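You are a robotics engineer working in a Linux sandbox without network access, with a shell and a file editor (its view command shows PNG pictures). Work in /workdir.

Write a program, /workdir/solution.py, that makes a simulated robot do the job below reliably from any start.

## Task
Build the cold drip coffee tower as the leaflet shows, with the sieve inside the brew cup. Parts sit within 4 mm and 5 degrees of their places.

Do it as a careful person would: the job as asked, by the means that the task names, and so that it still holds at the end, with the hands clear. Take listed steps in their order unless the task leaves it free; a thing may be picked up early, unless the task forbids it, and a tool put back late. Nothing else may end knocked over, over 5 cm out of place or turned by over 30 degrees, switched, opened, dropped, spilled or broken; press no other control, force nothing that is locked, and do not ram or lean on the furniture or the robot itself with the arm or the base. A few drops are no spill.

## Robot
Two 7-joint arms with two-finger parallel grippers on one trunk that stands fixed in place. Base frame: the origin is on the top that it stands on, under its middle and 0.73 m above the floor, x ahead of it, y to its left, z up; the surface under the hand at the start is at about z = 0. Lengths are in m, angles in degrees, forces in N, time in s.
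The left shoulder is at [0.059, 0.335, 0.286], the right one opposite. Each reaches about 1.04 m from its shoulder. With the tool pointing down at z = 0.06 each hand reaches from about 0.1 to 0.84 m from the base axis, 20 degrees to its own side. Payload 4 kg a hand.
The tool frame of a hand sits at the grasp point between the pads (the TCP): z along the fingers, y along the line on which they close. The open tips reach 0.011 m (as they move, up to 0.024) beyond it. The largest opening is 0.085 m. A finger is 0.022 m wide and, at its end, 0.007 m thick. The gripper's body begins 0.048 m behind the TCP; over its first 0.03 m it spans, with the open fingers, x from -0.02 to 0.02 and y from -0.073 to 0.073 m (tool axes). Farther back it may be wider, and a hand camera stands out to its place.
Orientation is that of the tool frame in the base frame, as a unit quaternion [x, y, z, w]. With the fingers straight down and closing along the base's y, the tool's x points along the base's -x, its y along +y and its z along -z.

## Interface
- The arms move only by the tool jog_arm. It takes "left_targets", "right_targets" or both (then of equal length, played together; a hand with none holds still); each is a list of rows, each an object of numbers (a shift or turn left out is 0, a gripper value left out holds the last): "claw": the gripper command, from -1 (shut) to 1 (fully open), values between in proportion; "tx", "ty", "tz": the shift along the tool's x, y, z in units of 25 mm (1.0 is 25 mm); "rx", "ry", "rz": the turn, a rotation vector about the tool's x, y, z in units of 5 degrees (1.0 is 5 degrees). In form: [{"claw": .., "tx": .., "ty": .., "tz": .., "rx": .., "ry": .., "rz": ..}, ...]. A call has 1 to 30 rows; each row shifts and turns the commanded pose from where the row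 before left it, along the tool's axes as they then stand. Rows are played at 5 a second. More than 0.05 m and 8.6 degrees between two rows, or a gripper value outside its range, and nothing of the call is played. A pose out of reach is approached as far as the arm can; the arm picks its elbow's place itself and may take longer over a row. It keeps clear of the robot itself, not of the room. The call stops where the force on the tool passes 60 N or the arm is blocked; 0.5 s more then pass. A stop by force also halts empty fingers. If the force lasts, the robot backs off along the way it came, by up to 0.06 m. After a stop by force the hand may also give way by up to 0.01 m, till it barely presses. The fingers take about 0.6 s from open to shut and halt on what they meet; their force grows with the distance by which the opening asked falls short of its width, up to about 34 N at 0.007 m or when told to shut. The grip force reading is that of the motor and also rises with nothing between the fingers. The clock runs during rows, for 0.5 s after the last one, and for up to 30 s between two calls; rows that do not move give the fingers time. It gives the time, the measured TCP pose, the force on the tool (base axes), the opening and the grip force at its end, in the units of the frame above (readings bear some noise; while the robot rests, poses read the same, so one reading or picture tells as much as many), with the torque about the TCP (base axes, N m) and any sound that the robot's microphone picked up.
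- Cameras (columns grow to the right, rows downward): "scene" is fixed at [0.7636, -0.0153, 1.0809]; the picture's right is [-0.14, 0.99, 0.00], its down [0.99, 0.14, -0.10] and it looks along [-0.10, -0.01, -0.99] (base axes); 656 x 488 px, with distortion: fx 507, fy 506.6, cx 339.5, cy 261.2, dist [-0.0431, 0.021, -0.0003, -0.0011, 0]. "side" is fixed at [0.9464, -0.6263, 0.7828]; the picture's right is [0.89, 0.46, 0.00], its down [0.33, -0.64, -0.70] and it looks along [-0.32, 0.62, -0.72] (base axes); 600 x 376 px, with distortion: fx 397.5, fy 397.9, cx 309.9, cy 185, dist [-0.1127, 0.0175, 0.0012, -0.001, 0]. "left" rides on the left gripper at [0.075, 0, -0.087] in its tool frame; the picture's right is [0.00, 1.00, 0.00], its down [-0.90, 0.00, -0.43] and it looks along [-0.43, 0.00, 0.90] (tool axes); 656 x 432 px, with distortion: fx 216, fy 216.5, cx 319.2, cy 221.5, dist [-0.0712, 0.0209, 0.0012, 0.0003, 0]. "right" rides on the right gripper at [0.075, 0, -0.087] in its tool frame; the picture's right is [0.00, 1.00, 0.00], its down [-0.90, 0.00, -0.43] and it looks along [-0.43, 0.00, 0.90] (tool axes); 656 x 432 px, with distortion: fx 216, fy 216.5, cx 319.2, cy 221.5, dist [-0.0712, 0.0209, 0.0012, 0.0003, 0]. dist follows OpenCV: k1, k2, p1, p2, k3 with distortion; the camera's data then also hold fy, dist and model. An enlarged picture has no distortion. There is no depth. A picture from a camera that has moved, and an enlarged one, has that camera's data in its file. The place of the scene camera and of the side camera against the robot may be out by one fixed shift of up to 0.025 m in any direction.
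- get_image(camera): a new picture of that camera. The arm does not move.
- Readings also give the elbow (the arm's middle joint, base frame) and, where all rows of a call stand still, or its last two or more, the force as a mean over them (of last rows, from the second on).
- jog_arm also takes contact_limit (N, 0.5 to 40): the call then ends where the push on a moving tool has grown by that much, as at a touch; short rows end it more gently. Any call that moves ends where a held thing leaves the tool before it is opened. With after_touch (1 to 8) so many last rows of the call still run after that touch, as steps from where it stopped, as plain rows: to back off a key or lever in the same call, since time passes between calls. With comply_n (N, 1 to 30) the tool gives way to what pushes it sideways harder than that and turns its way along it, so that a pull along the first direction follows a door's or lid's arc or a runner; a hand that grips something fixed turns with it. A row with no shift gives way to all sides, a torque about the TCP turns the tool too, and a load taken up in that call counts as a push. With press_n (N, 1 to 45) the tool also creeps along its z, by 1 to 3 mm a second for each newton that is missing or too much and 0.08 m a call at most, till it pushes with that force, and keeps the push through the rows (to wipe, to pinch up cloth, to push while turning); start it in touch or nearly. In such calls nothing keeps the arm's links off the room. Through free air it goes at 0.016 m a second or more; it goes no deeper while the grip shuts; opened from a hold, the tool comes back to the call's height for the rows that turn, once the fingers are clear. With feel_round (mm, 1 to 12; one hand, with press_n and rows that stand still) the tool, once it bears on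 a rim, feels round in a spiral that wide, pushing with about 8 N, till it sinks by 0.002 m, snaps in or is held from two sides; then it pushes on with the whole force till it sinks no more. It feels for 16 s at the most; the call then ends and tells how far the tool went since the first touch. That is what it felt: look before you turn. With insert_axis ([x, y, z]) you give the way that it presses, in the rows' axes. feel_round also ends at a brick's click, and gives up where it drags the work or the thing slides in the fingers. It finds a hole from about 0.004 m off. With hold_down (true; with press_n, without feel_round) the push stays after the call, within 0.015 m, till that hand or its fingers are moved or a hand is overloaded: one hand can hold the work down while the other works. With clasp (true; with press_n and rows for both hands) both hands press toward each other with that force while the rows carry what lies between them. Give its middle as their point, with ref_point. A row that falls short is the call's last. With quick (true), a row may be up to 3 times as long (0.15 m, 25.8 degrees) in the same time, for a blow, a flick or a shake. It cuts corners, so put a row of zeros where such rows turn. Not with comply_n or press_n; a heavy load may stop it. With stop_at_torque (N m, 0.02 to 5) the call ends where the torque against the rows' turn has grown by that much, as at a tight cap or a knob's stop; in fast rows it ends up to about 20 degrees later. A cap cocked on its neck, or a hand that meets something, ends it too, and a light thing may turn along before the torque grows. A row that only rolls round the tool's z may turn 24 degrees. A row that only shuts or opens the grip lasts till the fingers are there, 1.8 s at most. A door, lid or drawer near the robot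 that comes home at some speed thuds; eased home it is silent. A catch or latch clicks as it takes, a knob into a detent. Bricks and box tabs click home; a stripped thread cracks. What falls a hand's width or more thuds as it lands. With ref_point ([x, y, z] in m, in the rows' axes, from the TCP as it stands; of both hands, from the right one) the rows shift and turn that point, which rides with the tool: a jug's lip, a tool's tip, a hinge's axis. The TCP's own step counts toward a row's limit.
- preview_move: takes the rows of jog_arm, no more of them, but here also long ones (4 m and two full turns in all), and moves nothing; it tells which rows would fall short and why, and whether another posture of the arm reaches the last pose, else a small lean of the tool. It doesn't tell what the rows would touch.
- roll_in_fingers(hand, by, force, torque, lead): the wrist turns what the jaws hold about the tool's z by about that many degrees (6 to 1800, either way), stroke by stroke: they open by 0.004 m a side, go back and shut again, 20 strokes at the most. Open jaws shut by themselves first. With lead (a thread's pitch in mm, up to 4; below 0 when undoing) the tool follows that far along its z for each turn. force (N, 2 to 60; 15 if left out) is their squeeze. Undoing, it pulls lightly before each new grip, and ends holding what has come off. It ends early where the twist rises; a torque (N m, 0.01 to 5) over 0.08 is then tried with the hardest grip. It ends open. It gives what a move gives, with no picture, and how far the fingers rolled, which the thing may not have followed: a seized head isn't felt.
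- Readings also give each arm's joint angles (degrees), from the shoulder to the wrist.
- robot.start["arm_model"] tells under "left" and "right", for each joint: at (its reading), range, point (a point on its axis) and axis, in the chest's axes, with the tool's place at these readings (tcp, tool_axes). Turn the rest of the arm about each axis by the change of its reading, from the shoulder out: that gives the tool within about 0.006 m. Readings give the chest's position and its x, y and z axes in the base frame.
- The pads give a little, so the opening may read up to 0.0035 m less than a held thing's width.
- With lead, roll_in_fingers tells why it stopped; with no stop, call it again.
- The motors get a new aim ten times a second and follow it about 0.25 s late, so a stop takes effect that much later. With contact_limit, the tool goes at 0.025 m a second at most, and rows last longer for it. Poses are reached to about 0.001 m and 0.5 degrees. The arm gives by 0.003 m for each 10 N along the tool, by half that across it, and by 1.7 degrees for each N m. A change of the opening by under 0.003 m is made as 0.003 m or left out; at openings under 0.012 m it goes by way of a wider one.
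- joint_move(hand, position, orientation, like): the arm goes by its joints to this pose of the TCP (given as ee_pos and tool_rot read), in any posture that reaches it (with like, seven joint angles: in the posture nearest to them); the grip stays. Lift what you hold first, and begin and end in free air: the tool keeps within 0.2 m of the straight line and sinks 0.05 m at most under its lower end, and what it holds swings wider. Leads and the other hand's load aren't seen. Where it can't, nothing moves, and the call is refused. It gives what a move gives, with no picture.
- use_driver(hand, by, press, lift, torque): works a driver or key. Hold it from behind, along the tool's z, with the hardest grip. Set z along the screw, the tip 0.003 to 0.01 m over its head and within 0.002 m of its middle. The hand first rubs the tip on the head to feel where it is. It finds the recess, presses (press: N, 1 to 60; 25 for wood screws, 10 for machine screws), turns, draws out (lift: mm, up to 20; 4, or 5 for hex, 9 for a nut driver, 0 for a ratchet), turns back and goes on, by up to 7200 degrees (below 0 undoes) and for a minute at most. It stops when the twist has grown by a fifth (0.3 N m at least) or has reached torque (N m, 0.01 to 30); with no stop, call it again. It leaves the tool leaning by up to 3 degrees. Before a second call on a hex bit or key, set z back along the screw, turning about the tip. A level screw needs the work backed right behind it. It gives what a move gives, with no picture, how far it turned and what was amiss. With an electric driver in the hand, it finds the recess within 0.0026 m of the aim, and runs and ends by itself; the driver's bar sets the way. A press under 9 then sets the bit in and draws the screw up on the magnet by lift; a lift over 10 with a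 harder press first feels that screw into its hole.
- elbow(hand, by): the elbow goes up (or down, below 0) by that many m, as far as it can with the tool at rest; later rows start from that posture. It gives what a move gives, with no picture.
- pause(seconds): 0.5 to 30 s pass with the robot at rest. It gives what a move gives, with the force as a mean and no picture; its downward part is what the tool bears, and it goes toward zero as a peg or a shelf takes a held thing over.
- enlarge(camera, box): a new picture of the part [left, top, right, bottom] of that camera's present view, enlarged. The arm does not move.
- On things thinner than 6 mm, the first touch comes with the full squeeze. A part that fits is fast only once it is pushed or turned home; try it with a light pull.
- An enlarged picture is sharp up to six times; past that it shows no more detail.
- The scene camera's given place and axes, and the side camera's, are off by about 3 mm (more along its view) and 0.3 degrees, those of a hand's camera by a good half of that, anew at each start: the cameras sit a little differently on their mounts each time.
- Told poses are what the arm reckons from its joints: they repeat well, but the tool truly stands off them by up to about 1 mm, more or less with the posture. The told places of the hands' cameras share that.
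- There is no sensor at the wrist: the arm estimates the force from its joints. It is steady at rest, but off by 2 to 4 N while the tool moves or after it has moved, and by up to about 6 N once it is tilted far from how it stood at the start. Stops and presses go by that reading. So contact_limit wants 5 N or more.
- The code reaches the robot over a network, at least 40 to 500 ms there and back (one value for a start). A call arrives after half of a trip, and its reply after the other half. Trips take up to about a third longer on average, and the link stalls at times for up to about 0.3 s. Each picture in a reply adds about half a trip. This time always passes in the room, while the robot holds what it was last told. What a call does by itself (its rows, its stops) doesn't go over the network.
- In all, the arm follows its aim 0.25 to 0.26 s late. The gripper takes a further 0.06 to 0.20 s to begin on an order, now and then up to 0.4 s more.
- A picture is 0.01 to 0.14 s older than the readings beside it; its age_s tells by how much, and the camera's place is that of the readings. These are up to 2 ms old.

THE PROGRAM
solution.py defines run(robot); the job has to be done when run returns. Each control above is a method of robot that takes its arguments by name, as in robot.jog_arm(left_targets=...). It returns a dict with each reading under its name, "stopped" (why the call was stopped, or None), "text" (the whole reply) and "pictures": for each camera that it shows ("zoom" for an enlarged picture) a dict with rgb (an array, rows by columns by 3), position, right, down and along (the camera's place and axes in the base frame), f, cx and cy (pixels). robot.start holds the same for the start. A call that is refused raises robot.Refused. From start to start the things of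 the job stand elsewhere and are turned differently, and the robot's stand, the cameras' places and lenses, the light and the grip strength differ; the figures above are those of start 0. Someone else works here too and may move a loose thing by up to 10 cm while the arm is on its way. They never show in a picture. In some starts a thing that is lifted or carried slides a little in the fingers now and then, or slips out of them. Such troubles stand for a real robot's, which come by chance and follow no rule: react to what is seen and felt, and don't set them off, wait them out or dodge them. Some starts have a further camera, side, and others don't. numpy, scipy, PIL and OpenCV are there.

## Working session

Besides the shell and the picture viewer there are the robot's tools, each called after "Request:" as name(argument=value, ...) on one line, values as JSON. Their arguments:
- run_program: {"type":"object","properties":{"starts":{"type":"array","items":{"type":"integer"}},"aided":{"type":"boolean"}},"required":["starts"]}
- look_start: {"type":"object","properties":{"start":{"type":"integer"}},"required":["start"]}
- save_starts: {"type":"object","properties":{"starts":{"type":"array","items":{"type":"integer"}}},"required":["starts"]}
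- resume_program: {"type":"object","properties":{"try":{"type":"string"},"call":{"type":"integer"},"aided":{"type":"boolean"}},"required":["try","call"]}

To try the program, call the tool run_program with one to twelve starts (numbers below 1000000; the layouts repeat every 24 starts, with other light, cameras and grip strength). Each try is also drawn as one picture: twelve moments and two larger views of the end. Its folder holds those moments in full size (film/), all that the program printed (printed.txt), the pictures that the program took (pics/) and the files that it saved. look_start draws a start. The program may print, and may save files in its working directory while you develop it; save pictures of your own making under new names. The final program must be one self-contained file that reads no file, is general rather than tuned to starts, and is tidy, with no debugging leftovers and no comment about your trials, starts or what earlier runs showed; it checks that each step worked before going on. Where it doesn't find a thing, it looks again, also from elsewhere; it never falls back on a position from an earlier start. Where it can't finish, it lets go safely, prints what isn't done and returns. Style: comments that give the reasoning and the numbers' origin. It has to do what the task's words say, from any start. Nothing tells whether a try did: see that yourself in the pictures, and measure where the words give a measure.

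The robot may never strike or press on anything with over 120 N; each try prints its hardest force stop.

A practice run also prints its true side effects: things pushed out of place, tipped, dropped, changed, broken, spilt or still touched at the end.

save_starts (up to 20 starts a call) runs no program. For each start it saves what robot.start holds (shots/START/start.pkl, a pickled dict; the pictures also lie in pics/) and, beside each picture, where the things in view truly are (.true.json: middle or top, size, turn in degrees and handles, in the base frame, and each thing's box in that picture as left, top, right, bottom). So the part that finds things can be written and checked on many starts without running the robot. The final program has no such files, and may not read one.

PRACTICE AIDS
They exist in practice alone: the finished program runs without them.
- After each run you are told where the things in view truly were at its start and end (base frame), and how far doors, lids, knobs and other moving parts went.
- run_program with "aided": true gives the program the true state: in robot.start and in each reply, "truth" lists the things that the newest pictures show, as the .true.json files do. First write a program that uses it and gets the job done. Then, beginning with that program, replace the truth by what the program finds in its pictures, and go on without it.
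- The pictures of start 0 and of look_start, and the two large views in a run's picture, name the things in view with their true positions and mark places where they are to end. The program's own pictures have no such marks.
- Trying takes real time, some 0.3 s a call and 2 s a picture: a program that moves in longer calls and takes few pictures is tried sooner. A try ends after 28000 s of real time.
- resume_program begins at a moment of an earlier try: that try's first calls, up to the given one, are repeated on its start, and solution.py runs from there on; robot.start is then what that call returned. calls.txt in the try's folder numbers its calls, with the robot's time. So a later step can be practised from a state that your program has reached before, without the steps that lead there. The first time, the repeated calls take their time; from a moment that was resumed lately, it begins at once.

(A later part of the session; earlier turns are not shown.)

```bash
cd /workdir; cat src/d_arm.py src/e_table.py
```

```text
# ---------------------------------------------------------------- the arms

DOWN = np.diag([-1.0, 1.0, -1.0])  # the tool pointing straight down
WIDEST = 85 * MM
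ELBOW_UP = [-27, 13, 0, 85, 0, 82, 58]  # either arm's joint angles when it is parked with the elbow straight up


def fingertip(opening):
    """How far the fingertips stand beyond the TCP: 11 mm when open, 24 mm when shut, on links 57.5 mm long."""
    return 11 * MM + np.sqrt((57.5 * MM) ** 2 - (opening / 2 - 5.5 * MM) ** 2) - 44 * MM


@functools.cache
def hand_boxes(opening):
    """Low and high corners (tool frame) of boxes round the hand. The fingers' are tight, the others have 3 mm to spare."""
    half, end = opening / 2 / MM, fingertip(opening) / MM
    finger = [((-11, half, end - 37.5), (11, half + 7.5, end)),
              ((-7, half + 7.5, end - 37.5), (7, half + 13.5, end - 6)),
              ((-20, half, -48), (20, half + 33, end - 37.5)),
              ((-20, half, -48), (20, half / 2 + 52, end - 55))]
    other = [((x0, -y1, z0), (x1, -y0, z1)) for (x0, y0, z0), (x1, y1, z1) in finger]
    knuckles = 67 + half * 9 / 42.5  # they draw in as the fingers shut
    palm, wrist = ((-23, -knuckles, -95), (23, knuckles, -47)), ((-58, -50, -360), (50, 50, -88))
    camera = ((30, -30, -115), (97, 30, -76))
    return np.array(finger + other + [palm, wrist, camera]) * MM


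@functools.cache
def hand_skin(opening):
    """Points on the faces of those boxes, closest together on the smallest."""
    points = []
    for low, high in hand_boxes(opening):
        spacing = np.clip(np.prod(high - low) ** (1 / 3) / 4, 5 * MM, 18 * MM)
        lines = [np.linspace(a, b, 2 + int((b - a) / spacing)) for a, b in zip(low, high)]
        block = np.stack(np.meshgrid(*lines), -1).reshape(-1, 3)
        points.append(block[np.any(np.isclose(block, low) | np.isclose(block, high), 1)])
    return np.concatenate(points)


class Hand:
    """A hand at one moment, as something that hides things and is to be kept off."""

    def __init__(self, pose, opening):
        self.pose = pose
        boxes = hand_boxes(round(float(np.clip(opening, 0, WIDEST)), 3))
        self.low, self.high = boxes[:, 0] - 2 * MM, boxes[:, 1] + 2 * MM

    def blocks(self, points, eye):
        p, way = self.pose.local(points)[:, None], ((eye - points) @ self.pose.R)[:, None] + 1e-12
        crossings = np.sort([(self.low - p) / way, (self.high - p) / way], 0)
        enter, leave = crossings[0].max(-1), crossings[1].min(-1)
        # A box that the ray leaves only beyond the eye is the camera's own housing.
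        return np.any((enter < leave) & (leave > 0) & (leave < 1), 1)

    def gap(self, points):
        """The distance from a sausage that holds the whole hand and wrist."""
        q = self.pose.local(points)
        return norm(q - UP * np.clip(q[..., 2:], -0.3, -0.06)) - 0.11


class Arm:
    """One arm with its hand and camera. Its poses are the told ones plus the offset that the camera has shown."""

    def __init__(self, robot, name, readings):
        self.robot, self.name, self.readings = robot, name, readings
        self.side = 1 if name == "left" else -1
        self.camera = Camera(robot, name)
        self.mount = self.pose.inverse() * camera_pose(self.camera.lens)
        model = robot.start["arm_model"][name]
        chest = Pose(readings["chest position"], np.transpose(readings["chest axes"]))
        first, second, _, elbow, _, wrist, _, tcp = chest.at([*model["point"], model["tcp"]])
        self.shoulder = np.r_[first[:2], second[2]]
        self.upper, self.fore, self.beyond = norm(elbow - second), norm(wrist - elbow), norm(tcp - wrist)
        self.load = None  # the thing held,
        self.in_hand = None  # its pose in the tool frame,
        self.held_width = None  # and the opening read on it

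    @property
    def pose(self):
        return Pose(self.readings[self.name + "_ee_pos"] + self.camera.offset,
                    Rotation.from_quat(self.readings[self.name + "_tool_rot"]).as_matrix())

    @property
    def opening(self):
        return self.readings[self.name + "_gripper_width"]

    @property
    def hand(self):
        return Hand(self.pose, self.opening)

    @property
    def skin(self):
        """Points on the hand and its load, in the tool frame."""
        skin = hand_skin(round(float(np.clip(self.opening, 0, WIDEST)), 3))
        return np.r_[skin, self.in_hand.at(self.load.shape.skin)] if self.load else skin

    def look(self, points, hands=()):
        return self.camera.look((self.pose * self.mount).shifted(-self.camera.offset), points, [self.hand, *hands])

    def pinched(self, thing):
        """The thing as flat pads hold a round part: its axis midway between them and square to their closing line."""
        if thing.shape.holes:
            return thing
        held = self.pose.inverse() * thing.pose
        pinch = held.p + held.axis * dot(UP * 12 * MM - held.p, held.axis)
        twist = np.r_[0, -pinch[1], 0, swing(held.axis, held.axis * (1, 0, 1))]
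        return Thing(thing.shape, self.pose * held.twisted(twist, pinch))

    def wrist_line(self, tool):
        """The distance and way from the shoulder to the wrist, and the ways up and to the left across that line."""
        line = tool.p - tool.axis * self.beyond - self.shoulder
        way = unit(line)
        high = unit(UP - way * way[..., 2:])
        return norm(line), way, high, np.cross(high, way)

    @property
    def swivel(self):
        """How far the elbow is turned from its top about that line."""
        _, _, high, left = self.wrist_line(self.pose)
        elbow = self.readings[self.name + "_elbow"] - self.shoulder
        return np.arctan2(elbow @ left, elbow @ high)

    def forearm(self, tool):
        """The wrist's distance, the forearm's way and the elbow's hinge at these tool poses, with the present swivel."""
        reach, way, high, left = self.wrist_line(tool)
        bulge = np.cos(self.swivel) * high + np.sin(self.swivel) * left
        cosine = np.clip((self.fore ** 2 - self.upper ** 2 + reach ** 2) / (2 * reach * self.fore), -1, 1)[..., None]
        return reach, cosine * way - np.sqrt(1 - cosine ** 2) * bulge, np.cross(bulge, way)

    def cloud(self, tool, skin):
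        """For each tool pose, the points of skin, followed by points round the forearm, which is about 90 mm thick."""
        _, way, hinge = self.forearm(tool)
        forearm = Pose(tool.p - tool.axis * self.beyond, np.stack([hinge, np.cross(way, hinge), way], -1))
        sleeve = np.concatenate([45 * MM * around(12) - UP * back for back in np.linspace(0, self.fore, 12)])
        return np.concatenate([tool.at(skin), forearm.at(sleeve)], -2)

    def posture(self, tool):
        """The wrist's distance and its three angles at these tool poses."""
        reach, way, hinge = self.forearm(tool)
        sweep = np.arctan2(dot(tool.axis, hinge), dot(tool.axis, np.cross(hinge, way)))
        roll = np.arctan2(-dot(way, tool.R[..., 1]), dot(way, tool.R[..., 0]))
        return reach, sweep, angle(way, tool.axis), roll

    def strain(self, tool):
        """0 where the arm is at ease and 1 where plans end; the joints' limits and the straight wrist lie at 1.5 or more."""
        reach, sweep, bend, roll = self.posture(tool)
        longest = self.upper + self.fore
        return np.max([0 * reach, (reach - longest + 0.075) / 0.05, (0.36 - reach) / 0.06, (np.abs(sweep) / DEG - 90) / 40,
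                       (bend / DEG - 96) / 14, (35 - bend / DEG) / 15, (np.abs(roll) / DEG - 105) / 45], 0)

    def line(self, a, b, stride, ease=False):
        """Poses from a straight to b, rolling the way round on which the last joint does not pass its stop."""
        lean = swing(a.axis, b.axis)
        roll = turn_between(turn(lean) @ a.R, b.R)[2]
        roll += 2 * np.pi * np.round((self.posture(b)[3] - self.posture(a)[3] - roll) / (2 * np.pi))
        steps = [1.0] * int(np.ceil(max(norm(b.p - a.p) / stride, np.hypot(norm(lean), roll) / (8 * DEG), 0.5)))
        if ease and len(steps) > 1:
            steps = [0.25, 0.6, *steps[1:], 0.6, 0.25]
        shares = (np.cumsum([0, *steps]) / sum(steps))[:, None]
        return Pose(a.p + shares * (b.p - a.p), turn(shares * lean) @ a.R @ turn(shares * roll * UP))

    def check_load(self):
        """The fingers close in when the load is gone, but also when it has slid to where it is thinner."""
        self.load.pose = self.pose * self.in_hand
        if self.opening < max(self.held_width - 6 * MM, self.held_width / 2):
            self.readings.update(self.robot.pause(seconds=1))
            if self.opening < 2 * MM:
                lost, self.load = self.load, None
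                raise Lost(lost, "slipped out of the fingers")
            self.held_width = self.opening
            raise Trouble(f"the {self.load.shape.name} has slid far in the fingers")

    def jog(self, rows, **options):
        """Plays the rows. Tells why they were stopped, if they were."""
        for first in range(0, len(rows), 30):
            self.readings.update(self.robot.jog_arm(**{self.name + "_targets": rows[first:first + 30]}, **options))
            if self.load:
                self.check_load()
            if "thud" in self.readings["text"]:
                raise Upset("something was heard to fall")
            if self.readings["stopped"]:
                return self.readings["stopped"]
        return None

    def rows(self, goal, stride, ease):
        poses = self.line(self.pose, goal, stride, ease)
        shifts = np.einsum("ni,nij->nj", np.diff(poses.p, axis=0), poses.R[:-1]) / (25 * MM)
        turns = turn_between(poses.R[:-1], poses.R[1:]) / (5 * DEG)
        return [dict(zip(("tx", "ty", "tz", "rx", "ry", "rz"), map(float, row))) for row in np.c_[shifts, turns]]

    def move(self, goal, stride=40 * MM, within=6 * MM):
        """Goes straight through free air, and makes up what is left while that is more than within."""
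        for _ in range(3):
            stopped = self.jog(self.rows(goal, stride, True) + [{}])
            if stopped:
                raise Upset(f"the {self.name} arm was stopped: {stopped}")
            left = norm(self.pose.p - goal.p) + 0.08 * norm(turn_between(self.pose.R, goal.R))
            if left < within:
                return
        if left > within + 3 * MM:
            raise Trouble(f"the {self.name} arm does not reach {np.round(goal.p, 3)}")

    def raise_elbow(self):
        """The elbow drifts out as the hand is turned, till the wrist meets a stop or the forearm lies low over the mat."""
        if abs(self.swivel) > 12 * DEG:
            with contextlib.suppress(self.robot.Refused):  # plans then go by the elbow as it is
                self.readings.update(self.robot.elbow(hand=self.name, by=0.3))

    def unwind(self, goal):
        """If the shoulder or the wrist stands the other way round, where it soon meets a stop, goes there by the joints."""
        angles = self.readings[self.name + "_joint angles"]
        if abs(angles[0]) > 90 or min(angles[1], angles[5]) < 0:
            with contextlib.suppress(self.robot.Refused):  # it is tried again whenever the arm is parked
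                self.readings.update(self.robot.joint_move(
                    hand=self.name, position=(goal.p - self.camera.offset).tolist(),
                    orientation=Rotation.from_matrix(goal.R).as_quat().tolist(), like=ELBOW_UP))

    def feel(self, goal, stride):
        """Goes slowly and stops at a touch; 7 N is just over what the force reading may err by. Tells the way left."""
        self.jog(self.rows(goal, stride, False), contact_limit=7)
        return norm(self.pose.p - goal.p)

    def grip(self, opening):
        self.jog([{"claw": float(np.clip(2 * opening / WIDEST - 1, -1, 1))}])


# ---------------------------------------------------------------- what is where

KIT = [RING] * 2 + [RESERVOIR, CARAFE, CUP, DISH, LID, SIEVE] + [LONG_POST] * 3 + [SHORT_POST] * 3 + [ROD]
TILE = 120 * MM  # a part looks much the same anywhere within a square this wide
STRAY = 0.1  # how far beyond the mat a missing part is sought
SURE, LIKELY = 0.45, 0.3  # likeness at which a part counts as found anywhere, and where it is expected
SEATED = 0.35  # and in the tower, where a part scores 0.43 or more, and its empty place up to 0.26


def likeness(views, thing, others):
    colours = [Template(view, [thing], others, MM, True).shares(np.zeros((1, 6)))[1][0] for view in views]
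    return agreement(views, [thing], others) * np.mean(colours)


def best_view(views, point):
    return min(views, key=lambda view: np.max(np.abs(view.project(point) / view.size - 0.5)))


class Table:
    """The tower as far as it is built, the loose parts, and what they are laid out on."""

    def __init__(self):
        self.seated = {}  # for each step that is done, its part; 0 is the base
        self.loose, self.fixtures = [], []
        self.mirages = []  # finds that a closer look has not borne out
        self.lost = {}  # for a shape, where a part of it was last seen
        self.last_view, self.last_parts = None, []  # the scene when all parts were last accounted for
        self.changes = None  # which of its pixels may now show a lost part
        self.stand = None
        self.mat = None  # low and high corner
        self.level = MAT
        self.back = 0.0  # the x behind which the leaflet may stand
        self.foot = None  # the middle of the base itself, which the play of the upper storeys does not move

    @property
    def tower(self):
        return [self.seated[step] for step in sorted(self.seated)]

    def begin(self, base):
        self.seated, self.foot = {0: base}, base.middle
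        # The leaflet's board stands behind the mat, 0.13 m or more from the base's middle.
        self.back, self.level = base.pose.p[0] - 0.13, base.pose.p[2]

    def things(self, *without):
        return [thing for thing in self.tower + self.loose + self.fixtures if thing not in without]

    def missing(self):
        shapes = list(KIT)
        for thing in self.tower[1:] + self.loose:
            shapes.remove(thing.shape)
        return shapes

    def lose(self, thing):
        self.seated = {step: part for step, part in self.seated.items() if part is not thing}
        self.loose = [part for part in self.loose if part is not thing]
        self.lost[thing.shape] = thing.middle

    def places(self, margin):
        """The middles of the tiles that cover the mat and a margin round it."""
        low, high = self.mat
        counts = np.ceil(((high - low)[:2] + 2 * margin) / TILE).astype(int)
        lines = [(a + b) / 2 + TILE * (np.arange(count) - (count - 1) / 2) for a, b, count in zip(low, high, counts)]
        return [np.array([x, y, low[2]]) for x in lines[0] for y in lines[1]]

    def remember(self, view):
        self.last_view, self.last_parts = view, [Thing(part.shape, part.pose) for part in self.loose]

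    def changes_in(self, view):
        """A lost part can only be where the scene looks different than it last did, or where it was itself."""
        if self.last_view is None:
            return None
        # In the blurred root of the brightness the grain stays under 0.02, and the glass of the carafe makes 0.04.
        exposure = np.median(self.last_view.tone / view.tone, (0, 1))
        difference = np.abs(cv2.GaussianBlur(view.tone * exposure - self.last_view.tone, (0, 0), 0.8)).max(2)
        changes = (difference > 0.03).astype(np.uint8)
        for part in self.last_parts:
            if part.shape in self.missing() and not any(map(part.matches, self.tower + self.loose)):
                cv2.fillConvexPoly(changes, cv2.convexHull(view.project(part.skin).astype(np.int32)), 1)
        return changes

    def credit(self, thing, shifts=np.zeros((1, 3))):
        """How far a find at each of the shifts is to be believed, from 0 to 1: wood's edges look much like parts."""
        # A part is moved by 0.1 m at most, and one that falls seldom rolls much farther.
        away = norm((thing.middle + shifts - self.lost.get(thing.shape, thing.middle + shifts))[:, :2])
        credit = np.interp(away, (0.15, 0.3), (1, 0.7))
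        if self.changes is not None:
            skin = thing.skin
            pixels = self.last_view.project(shifts[:, None] + skin[::len(skin) // 24]).round().astype(int)
            column, row = np.moveaxis(np.clip(pixels, 0, self.last_view.size - 1), -1, 0)
            credit *= np.interp(self.changes[row, column].mean(1), (0.2, 0.7), (0.3, 1))
        return credit

    def move_tower(self, found, slid):
        """Takes over the poses found for the tower's parts. Unless it has slid, they only tell how its top stands."""
        for thing, there in zip(self.tower, found):
            thing.pose = there.pose
        if slid:
            self.foot = self.tower[0].middle

    def off_leaflet(self, points):
        """The distance from the leaflet's board, which leans back and is 0.27 m high."""
        return np.maximum((points[..., 0] - self.back + 0.5 * points[..., 2]) * 0.9, points[..., 2] - 0.28)

    def clearance(self, clouds, without=(), hand=None):
        """The least distance of each cloud of points from the things, the leaflet and another hand."""
        points = clouds.reshape(-1, 3)
        gaps = np.minimum(self.off_leaflet(points), Shape.BORDER)
        if hand:
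            gaps = np.minimum(gaps, hand.gap(points))
        low, high = points.min(0), points.max(0)
        for thing in self.things(*without):
            first, last = thing.box(Shape.BORDER)
            if np.all(first < high) and np.all(last > low):
                near = np.flatnonzero((points[:, 2] < last[2]) & (points[:, 1] > first[1]) & (points[:, 1] < last[1]))
                gaps[near] = np.minimum(gaps[near], thing.gap(points[near]))
        return gaps.reshape(clouds.shape[:-1]).min(-1)

    def awkwardness(self, points):
        """How far the points lie from where the hand has room: off the tower and the leaflet, within reach, on the mat."""
        cramped = np.maximum(0.2 - norm((points - self.foot)[..., :2]), 0)
        astray = norm((points - np.clip(points, *self.mat))[..., :2])
        return 2 * cramped + np.maximum(np.abs(points[..., 0] - self.foot[0]) - 0.07, 0) + 10 * astray

    def has_room(self, thing, *without):
        """Whether the thing can be there, given what is known; a fit may be some millimetres out."""
        skin = thing.skin
        # A part may stand in a fixture, and the leaflet is full of pictures of the parts.
        others = [other for other in self.things(*without) if thing.shape is STAND or other not in self.fixtures]
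        return self.off_leaflet(thing.middle) > 0 and all(
            np.mean(other.gap(skin) < 1 * MM) < 0.15 and other.gap(thing.middle) > -3 * MM
            and norm(other.middle - thing.middle) > 15 * MM for other in others)

    def confirm(self, views, things):
        """Follows the things where they have shifted a little. Returns those that should be in sight and are not."""
        absent = []
        for thing in things:
            view, others = best_view(views, thing.middle), self.things(thing)
            if view.shows(thing.skin, others).mean() < 0.4 or view.frames(thing.skin).mean() < 0.9:
                continue
            found, _ = locate([view], thing, others, spans((7, 7, 0)), spans((2, 2, 1), (1, 1, 0)), True, 1)
            if likeness([view], found, others) < LIKELY:
                absent.append(thing)
            elif thing.upright:
                thing.pose = thing.pose.shifted((found.middle - thing.middle) * (1, 1, 0))
        return absent

    def guesses(self, shape, views, places, tilt):
        """The best rough matches of the shape, tilted so far in any direction, in the tiles round the places."""
        blur = 3 * MM if tilt else 2.5 * MM
        shifts = lattice(spans((TILE / 2 / MM, TILE / 2 / MM, 0)), blur, 0)
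        sway = np.sin(tilt) * max(shape.height / 2, shape.radius)
        axes = around(1 + int(sway * np.pi / blur / 1.4)) * np.sin(tilt) + UP * np.cos(tilt)
        found = []
        for place in places:
            view = best_view(views, place)
            spots = place + shifts[:, :3] + UP * shape.radius
            colours = view.layers(2.0)[[DIRECTIONS + COLOURS.index(colour) for colour, _, _ in shape.paint]].max(0)
            pixels = np.clip((view.project(spots) / 2).astype(int) + 1, 0, np.array(colours.shape[::-1]) - 1)
            if tilt and np.sum(in_sight(spots[colours[pixels[:, 1], pixels[:, 0]] > 0.5], view.pose.p, self.things())) < 5:
                continue
            for axis in axes:
                thing = Thing(shape, shape.resting(place, axis, self.level))
                credit = self.credit(thing, shifts[:, :3])
                near, credit = shifts[credit > LIKELY], credit[credit > LIKELY]
                if len(near) == 0:
                    continue
                scores = Template(view, [thing], (), blur, True).scores(near) * credit
                for _ in range(3):
                    best = np.argmax(scores)
                    found.append((scores[best], Thing(shape, thing.pose.shifted(near[best, :3])), view))
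                    scores[norm(near - near[best]) < 20 * MM] = 0
        return sorted(found, key=lambda guess: -guess[0])

    def fit(self, view, thing, tilt):
        """Fits a rough match closely. One picture hardly tells height or tilt, so what lies flat is kept on the mat."""
        others, shape = self.tower + self.loose, thing.shape
        if tilt == shape.lies:
            coarse, fine = spans((4, 4, 0), (0, 0, 12)), spans((2, 2, 0), (0, 0, 4))
        elif tilt % 180:
            coarse, fine = leeway(thing, (4, 4, 0), 12), leeway(thing, (2, 2, 10), 4, 1)
        else:
            coarse, fine = spans((4, 4, 0)), leeway(thing, (2, 2, 10 if shape.holes else 2), 0, 1)
        thing, _ = locate([view], thing, others, coarse, fine, True, 1)
        if tilt % 180 and (turned := right_way_round([view], thing, others)) is not thing:
            thing, _ = locate([view], turned, others, coarse, fine, True, 1)
        if shape.holes:
            thing, = spun([view], [thing], others)
            thing = thing.twisted(refine([view], [thing], others, fine), thing.middle)
        sunk = max(shape.resting(thing.middle, thing.pose.axis, self.level).p[2] - thing.pose.p[2], 0)
        sight = view.pose.p - thing.middle
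        return Thing(shape, thing.pose.shifted(sight * sunk / sight[2]))

    def find(self, shape, views, places, fallen=False):
        """The matches of the shape that are not parts known already, each with its likeness, the best first."""
        tilts = {0: 1.0}  # and how far each is believed; the steep ones are for a part that leans on something
        if fallen:
            tilts.update({25: 0.8} if shape.holes else {**dict.fromkeys((25, 54, 78, 102, 180), 0.8), shape.lies: 1.0})
        found = []
        for tilt, belief in tilts.items():
            tried = []
            for _, thing, view in self.guesses(shape, views, places, tilt * DEG):
                if any(map(thing.matches, tried)) or not self.has_room(thing):
                    continue
                tried.append(thing)
                thing = self.fit(view, thing, tilt)
                value = likeness([view], thing, self.tower + self.loose) * self.credit(thing)[0] * belief
                if self.has_room(thing):
                    found.append((thing, value * 0.7 ** sum(map(thing.matches, self.mirages))))
                if len(tried) == 6:
                    break
        return sorted(found, key=lambda match: -match[1])

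    def find_standing(self, shape, views, least=SURE):
        """The best match of the shape upright on the mat, if it is good enough."""
        return next((thing for thing, value in self.find(shape, views, self.places(0)) if value > least), None)

    def gather(self, views):
        """Finds the parts as they are laid out. What each stands in or on stays there when the part is taken."""
        def under(shapes):
            return [Thing(shapes[thing.shape], Pose(thing.pose.p).raised_to(self.level))
                    for thing in self.loose if thing.shape in shapes and thing.upright]

        for shape in self.missing():
            self.loose += filter(None, [self.find_standing(shape, views)])
        self.fixtures = under({LONG_POST: RACK, SHORT_POST: PEG, ROD: BLOCK, RING: BARS})
        # The stand shows only where the reservoir is off it.
        self.stand = self.find_standing(STAND, views)
        self.fixtures += [self.stand] if self.stand else under({RESERVOIR: STAND})
```

```bash
cd /workdir; cat src/f_plan.py
```

```text
# ---------------------------------------------------------------- planning

HOVER = 90 * MM  # how far back along its axis the hand looks at a part, before a grip and after one
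ARRIVAL = 30 * MM  # a part arrives this high over its mouth, in case it has slid down in the fingers


class Place:
    """Where a part goes: at an offset from the thing that bears it (figures in mm).

    entry: how far it travels from the mouth to its seat. drop: how far above the seat the fingers must let go.
    """

    def __init__(self, support, offset, entry, drop=0):
        self.support, self.offset = support, Pose(np.multiply(offset, MM))
        self.entry, self.drop = entry * MM, drop * MM
        self.release = (2 if drop else 4) * MM  # each finger opens by this much; less where there is no room

    @property
    def pose(self):
        return self.support.pose * self.offset


class Grasp:
    """The tool's pose in a part's frame, the width held, the room beside each open finger, and how poor a hold it is."""

    def __init__(self, pose, width, slack, cost):
        self.pose, self.width, self.slack, self.cost = pose, width, slack, cost


@functools.cache
def grasps(shape):
    """Every way to hold the shape across its axis, the best first. A ring is held by its rim, between two holes."""
    found = []
    for rank, (width, z0, z1) in enumerate(shape.grips):
        end = fingertip(width)
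        stretch = np.outer(np.arange(z0 + 0.25 * MM, z1, 0.5 * MM), UP)
        heights = z1 + np.r_[np.arange(12, -18, -1.5), np.arange(-18, (z0 - z1) / MM, -12)] * MM
        mounts = [Pose(np.zeros(3))]
        tilts = [0] + [sign * tilt for tilt in (8, 15, 22, 30, 45, 60, 75, 90, 105, 120, 135) for sign in (1, -1)]
        if shape.holes:
            rim = Pose(around(6)[1] * (shape.radius - width / 2), turn(-30 * DEG * UP))
            mounts, tilts = [rim, rim * spins(2)[1]], [0]
        for tilt, lying in itertools.product(tilts, (False, True)):
            R, options, kept = turn((0, tilt * DEG, 0)) @ DOWN, [], []
            offs = np.array((0, 4, 7, 10, 13) if abs(tilt) > 20 else (0,)) * MM
            if lying:  # on a thin part that lies on the mat, the corner of the pad has to stay 3 mm over the mat
                corner = np.abs(R[0]) @ (11, 0, 15) * MM
                offs = [corner - max(width / 2 - 3 * MM, 3 * MM)] if abs(tilt) >= 30 and width < 30 * MM else []
            # The pad's working face is 18 mm wide and reaches from 2 to 30 mm behind the tip; off draws it back.
            for height, off in itertools.product(heights, offs):
                pose = Pose((np.sign(tilt) * off, 0, height) - R[:, 2] * (end - 15 * MM), R)
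                x, _, z = pose.local(stretch).T
                contact = np.sum((np.abs(x) < 9 * MM) & (z < end - 2 * MM) & (z > end - 30 * MM)) * 0.5 * MM
                if contact >= 3.5 * MM and shape.gap((mounts[0] * pose).at(hand_skin(width + 6 * MM))).min() >= 2 * MM:
                    options.append((abs(tilt) / 18 + 5 * (1 - contact / min(z1 - z0, 28 * MM)) + off / (10 * MM)
                                    + (z1 - height) / (60 * MM) + 3 * rank, pose))
            for cost, pose in sorted(options, key=lambda option: option[0]):
                if all(norm(pose.p - other) > (1 + min(abs(tilt) / 8, 3) + cost / 3 * bool(tilt)) * MM for other in kept):
                    kept.append(pose.p)
                    found += [Grasp(mount * pose, width, slack * MM, cost + extra)
                              for mount in mounts for slack, extra in ((8, 0), (4, 1.5))]
    return sorted(found, key=lambda grasp: grasp.cost)


class Planner:
    """Chooses hands, grasps and ways. Costs are in no unit: 1 is about as bad as a grasp tilted by 18 degrees."""

    def __init__(self, table, arms):
        self.table, self.arms = table, arms
        self.random = np.random.default_rng(0)
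        self.whim = 0.0  # grows with each failure, so that the same choice is not made again

    def other(self, arm):
        return self.arms[1 - self.arms.index(arm)]

    def easiest(self, arm, tools, ways, skin, thing, ample, limit):
        """The cost and index of the best of the tool poses, each of which must also be good when shifted by the ways.

        With no limit to the cost, a choice made earlier is being checked; it may then use up the margins that it left.
        """
        least, bearable, limit = (0, 1.25, np.inf) if limit is None else (1.5 * MM, 1, limit)
        ways = np.array([np.broadcast_to(way, tools.p.shape) for way in ways])
        strains = np.max([arm.strain(tools.shifted(way)) for way in ways], 0)
        costs = 3 * strains ** 2 + 0.1 * np.abs(arm.posture(tools)[3]) + self.whim * self.random.random(len(strains))
        order = np.argsort(costs)
        order = order[(strains[order] <= bearable) & (costs[order] < limit)]
        order = order[tools[order].at(skin)[..., 2].min(-1) > self.table.level + least]
        if len(order):  # a sample of the points rules most of them out quickly
            order = order[self.table.clearance(tools[order].at(skin[::11]), [thing]) > least]
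        best = None
        for index in order:
            if costs[index] >= limit - 0.1:
                break
            gap = self.table.clearance(arm.cloud(tools[index].shifted(ways[:, index]), skin), [thing]).min()
            cost = costs[index] + 3 * max(0, 1 - gap / ample) ** 2
            if gap > least and cost < limit:
                limit, best = cost, index
        return (np.inf, None) if best is None else (limit, best)

    def taking(self, arm, thing, grasp, turns, limit=None):
        tools = thing.pose * turns * grasp.pose
        ways = [np.zeros(3), -tools.axis * HOVER / 2, -tools.axis * HOVER, UP * 60 * MM]
        return self.easiest(arm, tools, ways, hand_skin(grasp.width + 2 * grasp.slack), thing, 10 * MM, limit)

    def setting(self, arm, thing, held, width, place, limit=None):
        """The cost and the tool's pose for letting go there, with the tool at the pose held in the part's frame."""
        tools = place.pose.shifted(UP * place.drop) * spins(thing.shape.turns) * held
        ways = [np.zeros(3), -tools.axis * HOVER, UP * (place.entry - place.drop + ARRIVAL)]
        skin = np.r_[hand_skin(width), hand_skin(width + 2 * place.release)]
        cost, index = self.easiest(arm, tools, ways, skin, thing, 4 * MM, limit)
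        return cost, None if index is None else tools[index]

    def choose(self, things, place):
        """The arm, the thing, the grasp and its turn that suit both the taking and the setting down; None if none do."""
        best, limit = None, np.inf
        turns = spins(things[0].shape.turns)
        for grasp in grasps(things[0].shape):
            if grasp.cost > limit - 0.3:
                break
            for arm, thing in itertools.product(self.arms, things):
                beyond = max(arm.side * (self.table.foot - thing.middle)[1], 0)  # the arm would lie across the tower
                cost = grasp.cost + 0.5 * beyond + 30 * beyond ** 2 + 0.3 + self.whim * self.random.random()
                taking, index = self.taking(arm, thing, grasp, turns, limit - cost)
                if index is not None:
                    cost += taking
                    cost += self.setting(arm, thing, grasp.pose, grasp.width, place, limit - cost)[0]
                    if cost < limit:
                        limit, best = cost, (arm, thing, grasp, turns[index:index + 1])
        return best

    def shoving(self, thing):
        """The arm, and two poses between which its shut fingers push the thing into the open; None if there is no way."""
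        table, skin, best, limit = self.table, hand_skin(0), None, np.inf
        tips = skin[skin[:, 2] > fingertip(0) - MM]
        leans = turn(np.concatenate([lean * DEG * around(12) for lean in (10, 25, 40, 55)]))
        # A lying part only goes straight when it is pushed along its axis or square to it.
        for heading in frame_on(UP, thing.pose.axis) @ spins(12 if thing.upright else 4).R:
            way, R = heading[:, 0], (leans[:, None] @ heading @ spins(4).R @ DOWN).reshape(-1, 3, 3)
            rear = thing.skin[thing.skin @ way < np.min(thing.skin @ way) + 4 * MM]
            if rear[:, 2].max() < table.level + 7 * MM:  # the fingers would ride over it
                continue
            tools = Pose(rear.mean(0) - way * 16 * MM - R[..., 2] * fingertip(0), R)
            tools = tools.shifted(np.outer(table.level + 1.6 * MM - tools.at(tips)[..., 2].min(1), UP))
            tools = tools[thing.gap(tools.at(skin)).min(1) > 2 * MM]
            for push, arm in itertools.product(np.outer((40, 70, 100, 130), way) * MM, self.arms):
                # The part may graze a fixture, which turns it aside, but nothing that could be pushed along.
                path = np.linspace(push / 8, push, 8)[:, None] + thing.skin
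                room = table.clearance(path, [thing])
                cost = 40 * table.awkwardness(thing.middle + push) + 100 * (max(30 * MM - room[-1], 0) - min(room.min(), 0))
                if len(tools.p) and room.min() > -8 * MM and table.clearance(path, [thing, *table.fixtures]).min() > 0:
                    ways = [share * push - back * tools.axis for share in (0, 0.5, 1) for back in (0, HOVER)]
                    effort, index = self.easiest(arm, tools, ways, skin, thing, 10 * MM, limit - cost)
                    if index is not None:
                        limit, best = cost + effort, (arm, tools[index], tools[index].shifted(push))
        return best

    def route(self, arm, goal):
        """Poses to pass on the way to the goal: up, across and down, with a way round at either end if need be."""
        start, skin, without, hand = arm.pose, arm.skin, [arm.load], self.other(arm).hand
        low, high = sorted((start, goal), key=lambda pose: pose.p[2])
        options = []
        for level in low.p[2] + np.arange(0, 0.36, 0.02):
            top = max(level, high.p[2])
            options.append([low.raised_to(level), high.raised_to(top)])
            if level < top - 0.03:
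                vias = [*high.shifted(0.17 * around(8)), *Pose(low.p + 0.12 * around(8), low.R).shifted(UP * (top - low.p[2]))]
                options += [[low.raised_to(level), via.raised_to(level), via, high] for via in vias]
        if low is goal:
            options = [stops[::-1] for stops in options]
        # What slips out of a low hand falls less far, so height costs as well as length.
        costs = [norm(np.diff([pose.p for pose in (start, *stops, goal)], axis=0)).sum() + 0.03 * len(stops)
                 + 0.5 * min(pose.p[2] for pose in stops) for stops in options]
        bearable = max(1.3, arm.strain(start) + 0.05, arm.strain(goal) + 0.05)
        ample = 22 * MM if arm.load else 35 * MM
        best, limit = None, np.inf
        for index in np.argsort(costs):
            if costs[index] >= limit:
                break
            stops = options[index] + [goal]
            *across, down = [arm.line(a, b, 25 * MM) for a, b in zip(stops, stops[1:])]
            if max(arm.strain(leg).max() for leg in (*across, down)) > bearable:
                continue
            clouds = np.concatenate([arm.cloud(leg, skin) for leg in across])
            gap = min(self.table.clearance(clouds, without, hand).min(), clouds[..., 2].min() - self.table.level)
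            cost = costs[index] + 20 * max(0, ample - gap)
            if gap > 4 * MM and cost < limit and self.table.clearance(arm.cloud(down, skin), without).min() > 1 * MM:
                best, limit = stops, cost
        if best is None:
            raise Trouble(f"the {arm.name} arm has no clear way to {np.round(goal.p, 3)}")
        return best

    def vantage(self, arm, centre, eyes, costs):
        """The easiest tool pose that puts the camera at one of the eyes, each with a cost of its own, facing centre."""
        ahead, across = arm.mount.axis, arm.mount.R[:, 0]
        sights = [frame_on(ahead + aside * across).T for aside in (0, -0.5, 0.5)]
        rolls = spins(12).R
        R = np.array([frame_on(centre - eye) @ rolls @ sight for eye in eyes for sight in sights]).reshape(-1, 3, 3)
        tools = Pose(np.repeat(eyes, 36, 0) - R @ arm.mount.p, R)
        strains = arm.strain(tools)
        costs = (np.repeat(costs, 36) + 2 * strains ** 2 + 0.6 * angle(tools.axis, -UP) ** 2
                 + 0.15 * norm(turn_between(arm.pose.R, R)))
        for index in np.argsort(costs):
            cloud = arm.cloud(tools[index], arm.skin)
            gap = self.table.clearance(cloud, [arm.load], self.other(arm).hand)
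            if strains[index] < 1 and min(gap, cloud[:, 2].min() - self.table.level) > 45 * MM:
                return tools[index]
        raise Trouble(f"the {arm.name} arm has no place to look from")

    @staticmethod
    def side_eyes(arm, centre):
        """Places on the arm's own side from which to look across at the centre, with the fingers well away from it."""
        return np.array([centre + 0.37 * (np.cos(rise) * around(1, arm.side * bearing)[0] + np.sin(rise) * UP)
                         for rise in np.array((20, 30, 42)) * DEG for bearing in np.arange(45, 136, 15) * DEG])

    def watch_pose(self, arm, place):
        """Where the other hand sees the held part and what bears it, along the closing line, about which a part swings."""
        watcher, thing = self.other(arm), arm.load
        mouth = place.pose.p + UP * place.entry
        seated = Thing(thing.shape, thing.pose.shifted(place.pose.p - thing.pose.p))
        points = np.r_[seated.skin, thing.skin]
        eyes = self.side_eyes(watcher, mouth)
        seen = np.array([in_sight(points, eye, [*self.table.things(thing), arm.hand]).mean() for eye in eyes])
        along = np.abs(unit(eyes - mouth) @ arm.pose.R[:, 1])
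        costs = 3 * (1 - seen) + 2 * (1 - along) + 2 * self.whim * self.random.random(len(eyes))
        return self.vantage(watcher, (mouth + thing.middle) / 2, eyes, costs)
```

```bash
cd /workdir; sed -n 1,300p src/g_job.py
```

```text
# ---------------------------------------------------------------- the job

# The leaflet's steps: the part, the step whose part bears it (0 is the base), and the figures of its Place.
# The fingers are too thick to open inside the cup, so the sieve is let go 15 mm over the cup's floor.
STEPS = {1: (CARAFE, 0, (0, 0, 20), 5),
         **{2 + post: (LONG_POST, 0, PITCH / MM * way + (0, 0, 6), 14) for post, way in enumerate(around(3))},
         5: (RING, 0, (0, 0, 136), 22),
         6: (CUP, 5, (0, 0, -23), 32),
         7: (SIEVE, 6, (0, 0, 4.5), 55.5, 15),
         8: (DISH, 6, (0, 0, 53), 7),
         **{9 + post: (SHORT_POST, 2 + post, (0, 0, 139), 13) for post in range(3)},
         12: (RING, 0, (0, 0, 230), 14),
         13: (RESERVOIR, 12, (0, 0, -20), 29),
         14: (LID, 13, (0, 0, 97), 7),
         15: (ROD, 14, (0, 0, -62), 81)}
TRIES = 10  # for each step


class Job:
    def __init__(self, robot):
        readings = dict(robot.start)
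        self.setbacks = (Trouble, robot.Refused, ValueError)  # the last from a fit that has nothing to go on
        self.arms = [Arm(robot, name, readings) for name in HANDS]
        self.scene = Camera(robot, "scene")
        self.table = Table()
        self.plan = Planner(self.table, self.arms)
        self.origin = None  # where the part in hand was taken from
        self.failures = 0  # at the present step

    # ---- moving

    def go(self, arm, goal, within=6 * MM):
        arm.raise_elbow()
        *stops, goal = self.plan.route(arm, goal)
        stride = 28 * MM if arm.load else 45 * MM
        for stop in stops:
            if min(norm(stop.p - arm.pose.p) + 0.1 * norm(turn_between(stop.R, arm.pose.R)), norm(stop.p - goal.p)) > 3 * MM:
                arm.move(stop, stride, max(within, 6 * MM))
                arm.raise_elbow()
        arm.move(goal, stride, within)
        arm.raise_elbow()

    @staticmethod
    def parking(arm):
        """High beside the arm's own end of the mat, where it hides nothing from the scene camera."""
        return Pose((0.42, arm.side * 0.52, 0.34), turn(UP * arm.side * 150 * DEG) @ DOWN)

    def park(self, arm):
        goal = self.parking(arm)
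        if arm.load:
            goal = Pose(goal.p, arm.pose.R)
        if norm(arm.pose.p - goal.p) > 30 * MM:
            self.go(arm, goal, 25 * MM)
        if not arm.load:
            arm.unwind(goal)

    # ---- finding things

    def scene_views(self, margin):
        """Enlarged pictures along the mat, which overlap by more than a ring's width."""
        low, high = self.table.mat
        reach = (high[0] - low[0]) / 2 + margin + 70 * MM
        middles = np.linspace(low[1] + 0.1 - margin, high[1] - 0.1 + margin, 2 + int((high[1] - low[1]) / 0.3))
        return [self.scene.look(camera_pose(self.scene.lens), ((low[0] + high[0]) / 2, y, low[2]) + reach * around(12),
                                [arm.hand for arm in self.arms]) for y in middles]

    def measure_mat(self, view):
        self.scene.mat, points = find_mat(view)
        self.table.mat = np.percentile(points, (0.5, 99.5), axis=0)

    def learn_hand(self, arm, base):
        """Looks at the base with the hand turned four ways, which parts the camera's error from the base's place."""
        # Nothing as laid out stands higher than 0.17 m.
        over = Pose(base.pose.p * (1, 1, 0) + UP * 0.22, DOWN)
        turns = over * spins(24)
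        views = []
        for roll, pitch in ((-135, 0), (-45, 12), (45, 0), (135, -12)):
            tool = turns[np.argmin(np.abs(arm.posture(turns)[3] + arm.side * roll * DEG))]
            if not views:
                arm.move(tool.raised_to(0.3))
            arm.move(tool.twisted(np.r_[0, 0, 0, tool.R[:, 1] * pitch * DEG], base.middle))
            if not views:
                wide = arm.look(base.surroundings(70 * MM))
                arm.camera.mat = find_mat(wide)[0]
                base, _ = locate([wide], base, (), spans((45, 45, 0)), leeway(base, (2, 2, 2), 0, 3), True)
            views.append(arm.look(base.surroundings(10 * MM)))
        base = Thing(BASE, Pose(base.pose.p, frame_on(UP, base.pose.R[:, 0])).raised_to(MAT))
        base = calibrate(views, base, leeway(base, (5, 5, 2), 0, 3))
        arm.move(arm.pose.raised_to(0.3))
        arm.move(self.parking(arm), within=25 * MM)
        if min(agreement([view], [base], ()) for view in views) < LIKELY:
            raise Trouble("the base is not where it was seen")
        return base

    def get_ready(self):
        """Finds the base, ties the three cameras together on it, and finds the parts."""
        for arm in self.arms:
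            arm.move(arm.pose.raised_to(max(arm.pose.p[2], 0.34)), within=25 * MM)
            arm.unwind(self.parking(arm))
            arm.move(self.parking(arm), within=25 * MM)
        for camera in (self.scene, *(arm.camera for arm in self.arms)):
            camera.offset, camera.error = np.zeros(3), np.zeros(6)
        whole = self.scene.look(camera_pose(self.scene.lens))
        self.measure_mat(whole)
        views = self.scene_views(0)
        seen = self.table.find_standing(BASE, views, LIKELY)
        if not seen:
            raise Trouble("the base is not in sight")
        left = self.learn_hand(self.arms[0], Thing(BASE, seen.pose.raised_to(MAT)))
        right = self.learn_hand(self.arms[1], left)
        if norm(left.pose.p - right.pose.p) > 8 * MM:
            raise Trouble("the base has been moved")
        base = Thing(BASE, Pose((left.pose.p + right.pose.p) / 2, frame_on(UP, left.pose.R[:, 0] + right.pose.R[:, 0])))
        for camera, own in ((self.arms[0].camera, left), (self.arms[1].camera, right), (self.scene, seen)):
            camera.offset = base.pose.p - own.pose.p
        self.table.begin(base)
        self.measure_mat(whole)
        self.table.gather(views)

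    def survey(self):
        """Checks the tower and the loose parts from above, and searches for any part that is missing."""
        table = self.table
        for arm in self.arms:
            self.park(arm)
        views, whole = self.scene_views(STRAY), self.scene.look(camera_pose(self.scene.lens))
        for thing in table.confirm(views, [thing for thing in table.loose if all(arm.load is not thing for arm in self.arms)]):
            table.lose(thing)
        view = best_view(views, table.tower[0].middle)
        if agreement([view], table.tower, table.loose) < LIKELY:
            moved = spun([view], search([view], table.tower, (), spans((110, 110, 0))), ())
            if agreement([view], moved, table.loose) > LIKELY:
                table.move_tower(moved, True)
        for shape in table.missing():
            self.seek(shape, views, whole)
        if not table.missing():
            table.remember(whole)

    def outlooks(self, shape, views, whole):
        """Views, and places in them, to seek a part in: where the scene has changed, then all along the mat by hand."""
        table = self.table
        table.changes = table.changes_in(whole)
        yield views, table.places(STRAY)
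        table.changes = None
        low, high = table.mat
        stations = [np.array([(low[0] + high[0]) / 2, y, table.level]) for y in np.linspace(low[1] + 0.05, high[1] - 0.05, 5)]
        for centre in sorted(stations, key=lambda centre: norm(centre - table.lost.get(shape, table.foot))):
            arm = self.free_arm(centre)
            self.go(arm, self.plan.vantage(arm, centre, centre + 0.42 * UP + 0.12 * around(8), np.zeros(8)), 25 * MM)
            places = [place for place in table.places(STRAY) if abs(place[1] - centre[1]) < 0.16]
            yield [arm.look(centre + 0.3 * around(12))], places

    def seek(self, shape, views, whole):
        """Looks for a missing part. A match counts only once a hand has seen it from close by and from two sides."""
        for outlook in self.outlooks(shape, views, whole):
            tried = []
            for thing, value in self.table.find(shape, *outlook, fallen=True):
                if value > LIKELY and len(tried) < 3 and not any(map(thing.matches, tried)):
                    tried.append(Thing(shape, thing.pose))
                    self.table.loose.append(thing)
                    if self.verify(thing):
                        return
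                    self.table.loose.remove(thing)

    def audit(self):
        """Looks at the whole tower from either side, and strikes off the parts that are no longer in it."""
        table, views = self.table, []
        skin = np.concatenate([thing.skin for thing in table.tower])
        centre = (skin.min(0) + skin.max(0)) / 2
        for arm in self.arms:
            if not arm.load:
                self.park(self.plan.other(arm))
                eyes = self.plan.side_eyes(arm, centre + UP * 50 * MM)
                self.go(arm, self.plan.vantage(arm, centre, eyes, 8 * eyes[:, 2]), 25 * MM)
                views.append(arm.look(skin))
        self.register(views, 0)
        before = len(table.tower)
        for thing in table.tower[:0:-1]:
            others = table.things(thing)
            if sum(len(view.marks([thing], others, 5)[0]) for view in views) < 40:  # the sieve, for one, is hidden
                continue
            # Shade takes the colour out of steel and china, so clear edges count by themselves.
            found, value = locate(views, thing, others, spans((2, 2, 0)), leeway(thing, (1, 1, 1), 1), count=1)
            if value < 0.55 and likeness(views, found, others) < SEATED:
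                table.lose(thing)
            elif thing.shape is RING:  # all that is under it is caged in by its posts
                break
        if len(table.tower) < before:
            raise Trouble("parts have come off the tower")

    # ---- taking

    def inspect(self, arm, thing, hover):
        """Measures the thing from two sides, ending at that pose of the tool. Tells how like its shape it looks."""
        table = self.table
        asides = hover.shifted(70 * MM * around(8) + 20 * MM * UP)
        eyes = (asides * arm.mount).p
        parallax = angle(eyes - thing.middle, (hover * arm.mount).p - thing.middle)
        hidden = [1 - in_sight(thing.skin, eye, [Hand(pose, arm.opening), *table.things(thing)]).mean()
                  for eye, pose in zip(eyes, asides)]
        costs = (np.maximum(arm.strain(asides) - 0.5, 0) * 2 + hidden - parallax
                 + np.maximum(1 - table.clearance(arm.cloud(asides, arm.skin)) / (25 * MM), 0) * 2)
        self.go(arm, asides[np.argmin(costs)])
        frame = thing.surroundings(20 * MM if thing.upright else 40 * MM)  # a lying part may be the other way round
        views = [arm.look(frame)]
        self.go(arm, hover)
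        views.append(arm.look(frame))
        others = table.things(thing)
        if thing.upright:
            found, _ = locate(views, thing, others, leeway(thing, (12, 12, 10), 0, 4), leeway(thing, (2, 2, 2), 1, 2))
        else:
            # From above, a tilt is seen only roughly, so the search starts wide, led by the colours, and closes in.
            found = thing
            for shift, lean in ((20, 35), (10, 15), (4, 6)):
                coarse, fine = leeway(found, (shift, shift, shift), lean, 6), leeway(found, (2, 2, 2), 4, 2)
                found = right_way_round(views, locate(views, found, others, coarse, fine, shift > 4)[0], others)
            flat = Thing(thing.shape, thing.shape.resting(found.middle, thing.shape.lying(found.pose.axis), table.level))
            flat, value = locate(views, flat, others, spans((5, 5, 0), (0, 0, 4)), spans((2, 2, 0), (0, 0, 2)))
            found = flat if value > agreement(views, [found], others) - 0.05 else found
        values = [likeness([view], found, others) for view in views]
        borne = -8 * MM < found.skin[:, 2].min() - table.level < 25 * MM  # by the mat, a fixture or the base
        if min(values) < LIKELY or not borne or not table.has_room(found, thing):
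            table.mirages.append(thing)
            raise Lost(thing, "is not where it was seen")
        thing.pose = found.pose
        return np.mean(values)

    def free_arm(self, point):
        """The arm on that side, unless it holds something. The other one is taken out of its way."""
        arm = min(self.arms, key=lambda arm: (bool(arm.load), -arm.side * point[1]))
        self.park(self.plan.other(arm))
        return arm

    def verify(self, thing):
        """Measures the thing from close by. Tells whether it is surely there."""
        arm = self.free_arm(thing.middle)
        eyes = thing.middle + np.concatenate([height * UP + 0.06 * around(8) for height in (0.24, 0.32, 0.4)])
        try:
            return self.inspect(arm, thing, self.plan.vantage(arm, thing.middle, eyes, 5 * eyes[:, 2])) > SURE
        except Upset:
            raise
        except Trouble:
            return False

    def check_neighbours(self, arm, thing):
        near = [other for other in self.table.loose if other is not thing and norm(other.middle - thing.middle) < 0.19]
        if near and self.failures < 3:
            for other in self.table.confirm([arm.look(np.concatenate([other.surroundings(15 * MM) for other in near]))], near):
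                raise Lost(other, "has been moved")

    def take(self, choice, place):
        """Grips the chosen part and lifts it clear. The choice is made anew where a closer look speaks against it."""
        for _ in range(3):
            arm, thing, grasp, spin = choice
            self.park(self.plan.other(arm))
            arm.grip(grasp.width + 2 * grasp.slack)
            planned = (thing.pose * spin * grasp.pose)[0]
            self.inspect(arm, thing, planned.shifted(-planned.axis * HOVER))
            self.check_neighbours(arm, thing)
            tool = (thing.pose * spin * grasp.pose)[0]
            if norm(turn_between(tool.R, planned.R)) < 10 * DEG and self.plan.taking(arm, thing, grasp, spin)[1] is not None:
                break
            choice = self.plan.choose([thing], place)
            if choice is None:
                raise Trouble(f"there is no way to take the {thing.shape.name}")
        else:
            raise Trouble(f"the {thing.shape.name} looks different each time")
        back = tool.shifted(-tool.axis * HOVER)
        if norm(back.p - arm.pose.p) > 5 * MM:
            arm.move(back)
        arm.move(tool.shifted(-tool.axis * 50 * MM), 15 * MM, 0.8 * MM)
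        view = arm.look(thing.surroundings(10 * MM))
        if locate([view], thing, self.table.things(thing), spans((2, 2, 0)), spans((1, 1, 1)), count=1)[1] < LIKELY:
            arm.move(back, 15 * MM)
            raise Lost(thing, "has just been moved")
        if arm.feel(tool, 4.5 * MM) > 3 * MM:
            arm.move(back, 15 * MM)
            raise Trouble(f"the hand met something on its way to the {thing.shape.name}")
        arm.move(tool, within=1 * MM)
        arm.grip(0)
        if abs(arm.opening - grasp.width) > 4.5 * MM:
            arm.grip(grasp.width + 2 * grasp.slack)
            arm.move(back, 15 * MM)
            self.table.mirages.append(thing)
            raise Lost(thing, "was not between the fingers")
        self.origin = arm.pinched(thing).pose
        arm.load, arm.in_hand, arm.held_width = thing, arm.pose.inverse() * self.origin, arm.opening
        arm.move(arm.pose.shifted(UP * 35 * MM), 7 * MM)
        return arm

    # ---- setting down

    def register(self, views, least=LIKELY):
        """Lines the views up on the tower, so that a part is measured against it and not against the arms.

        What the views agree on is taken to be a move of the tower itself, which is returned.
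        """
        tower, others = self.table.tower, self.table.things(*self.table.tower)
        about = tower[0].middle
        found, _ = locate_together(views, tower, others, spans((5, 5, 0)), leeway(tower[0], (1, 1, 1), 0, 0.3), count=1)
        found = [Thing(thing.shape, thing.pose.raised_to(known.pose.p[2])) for thing, known in zip(found, tower)]
```

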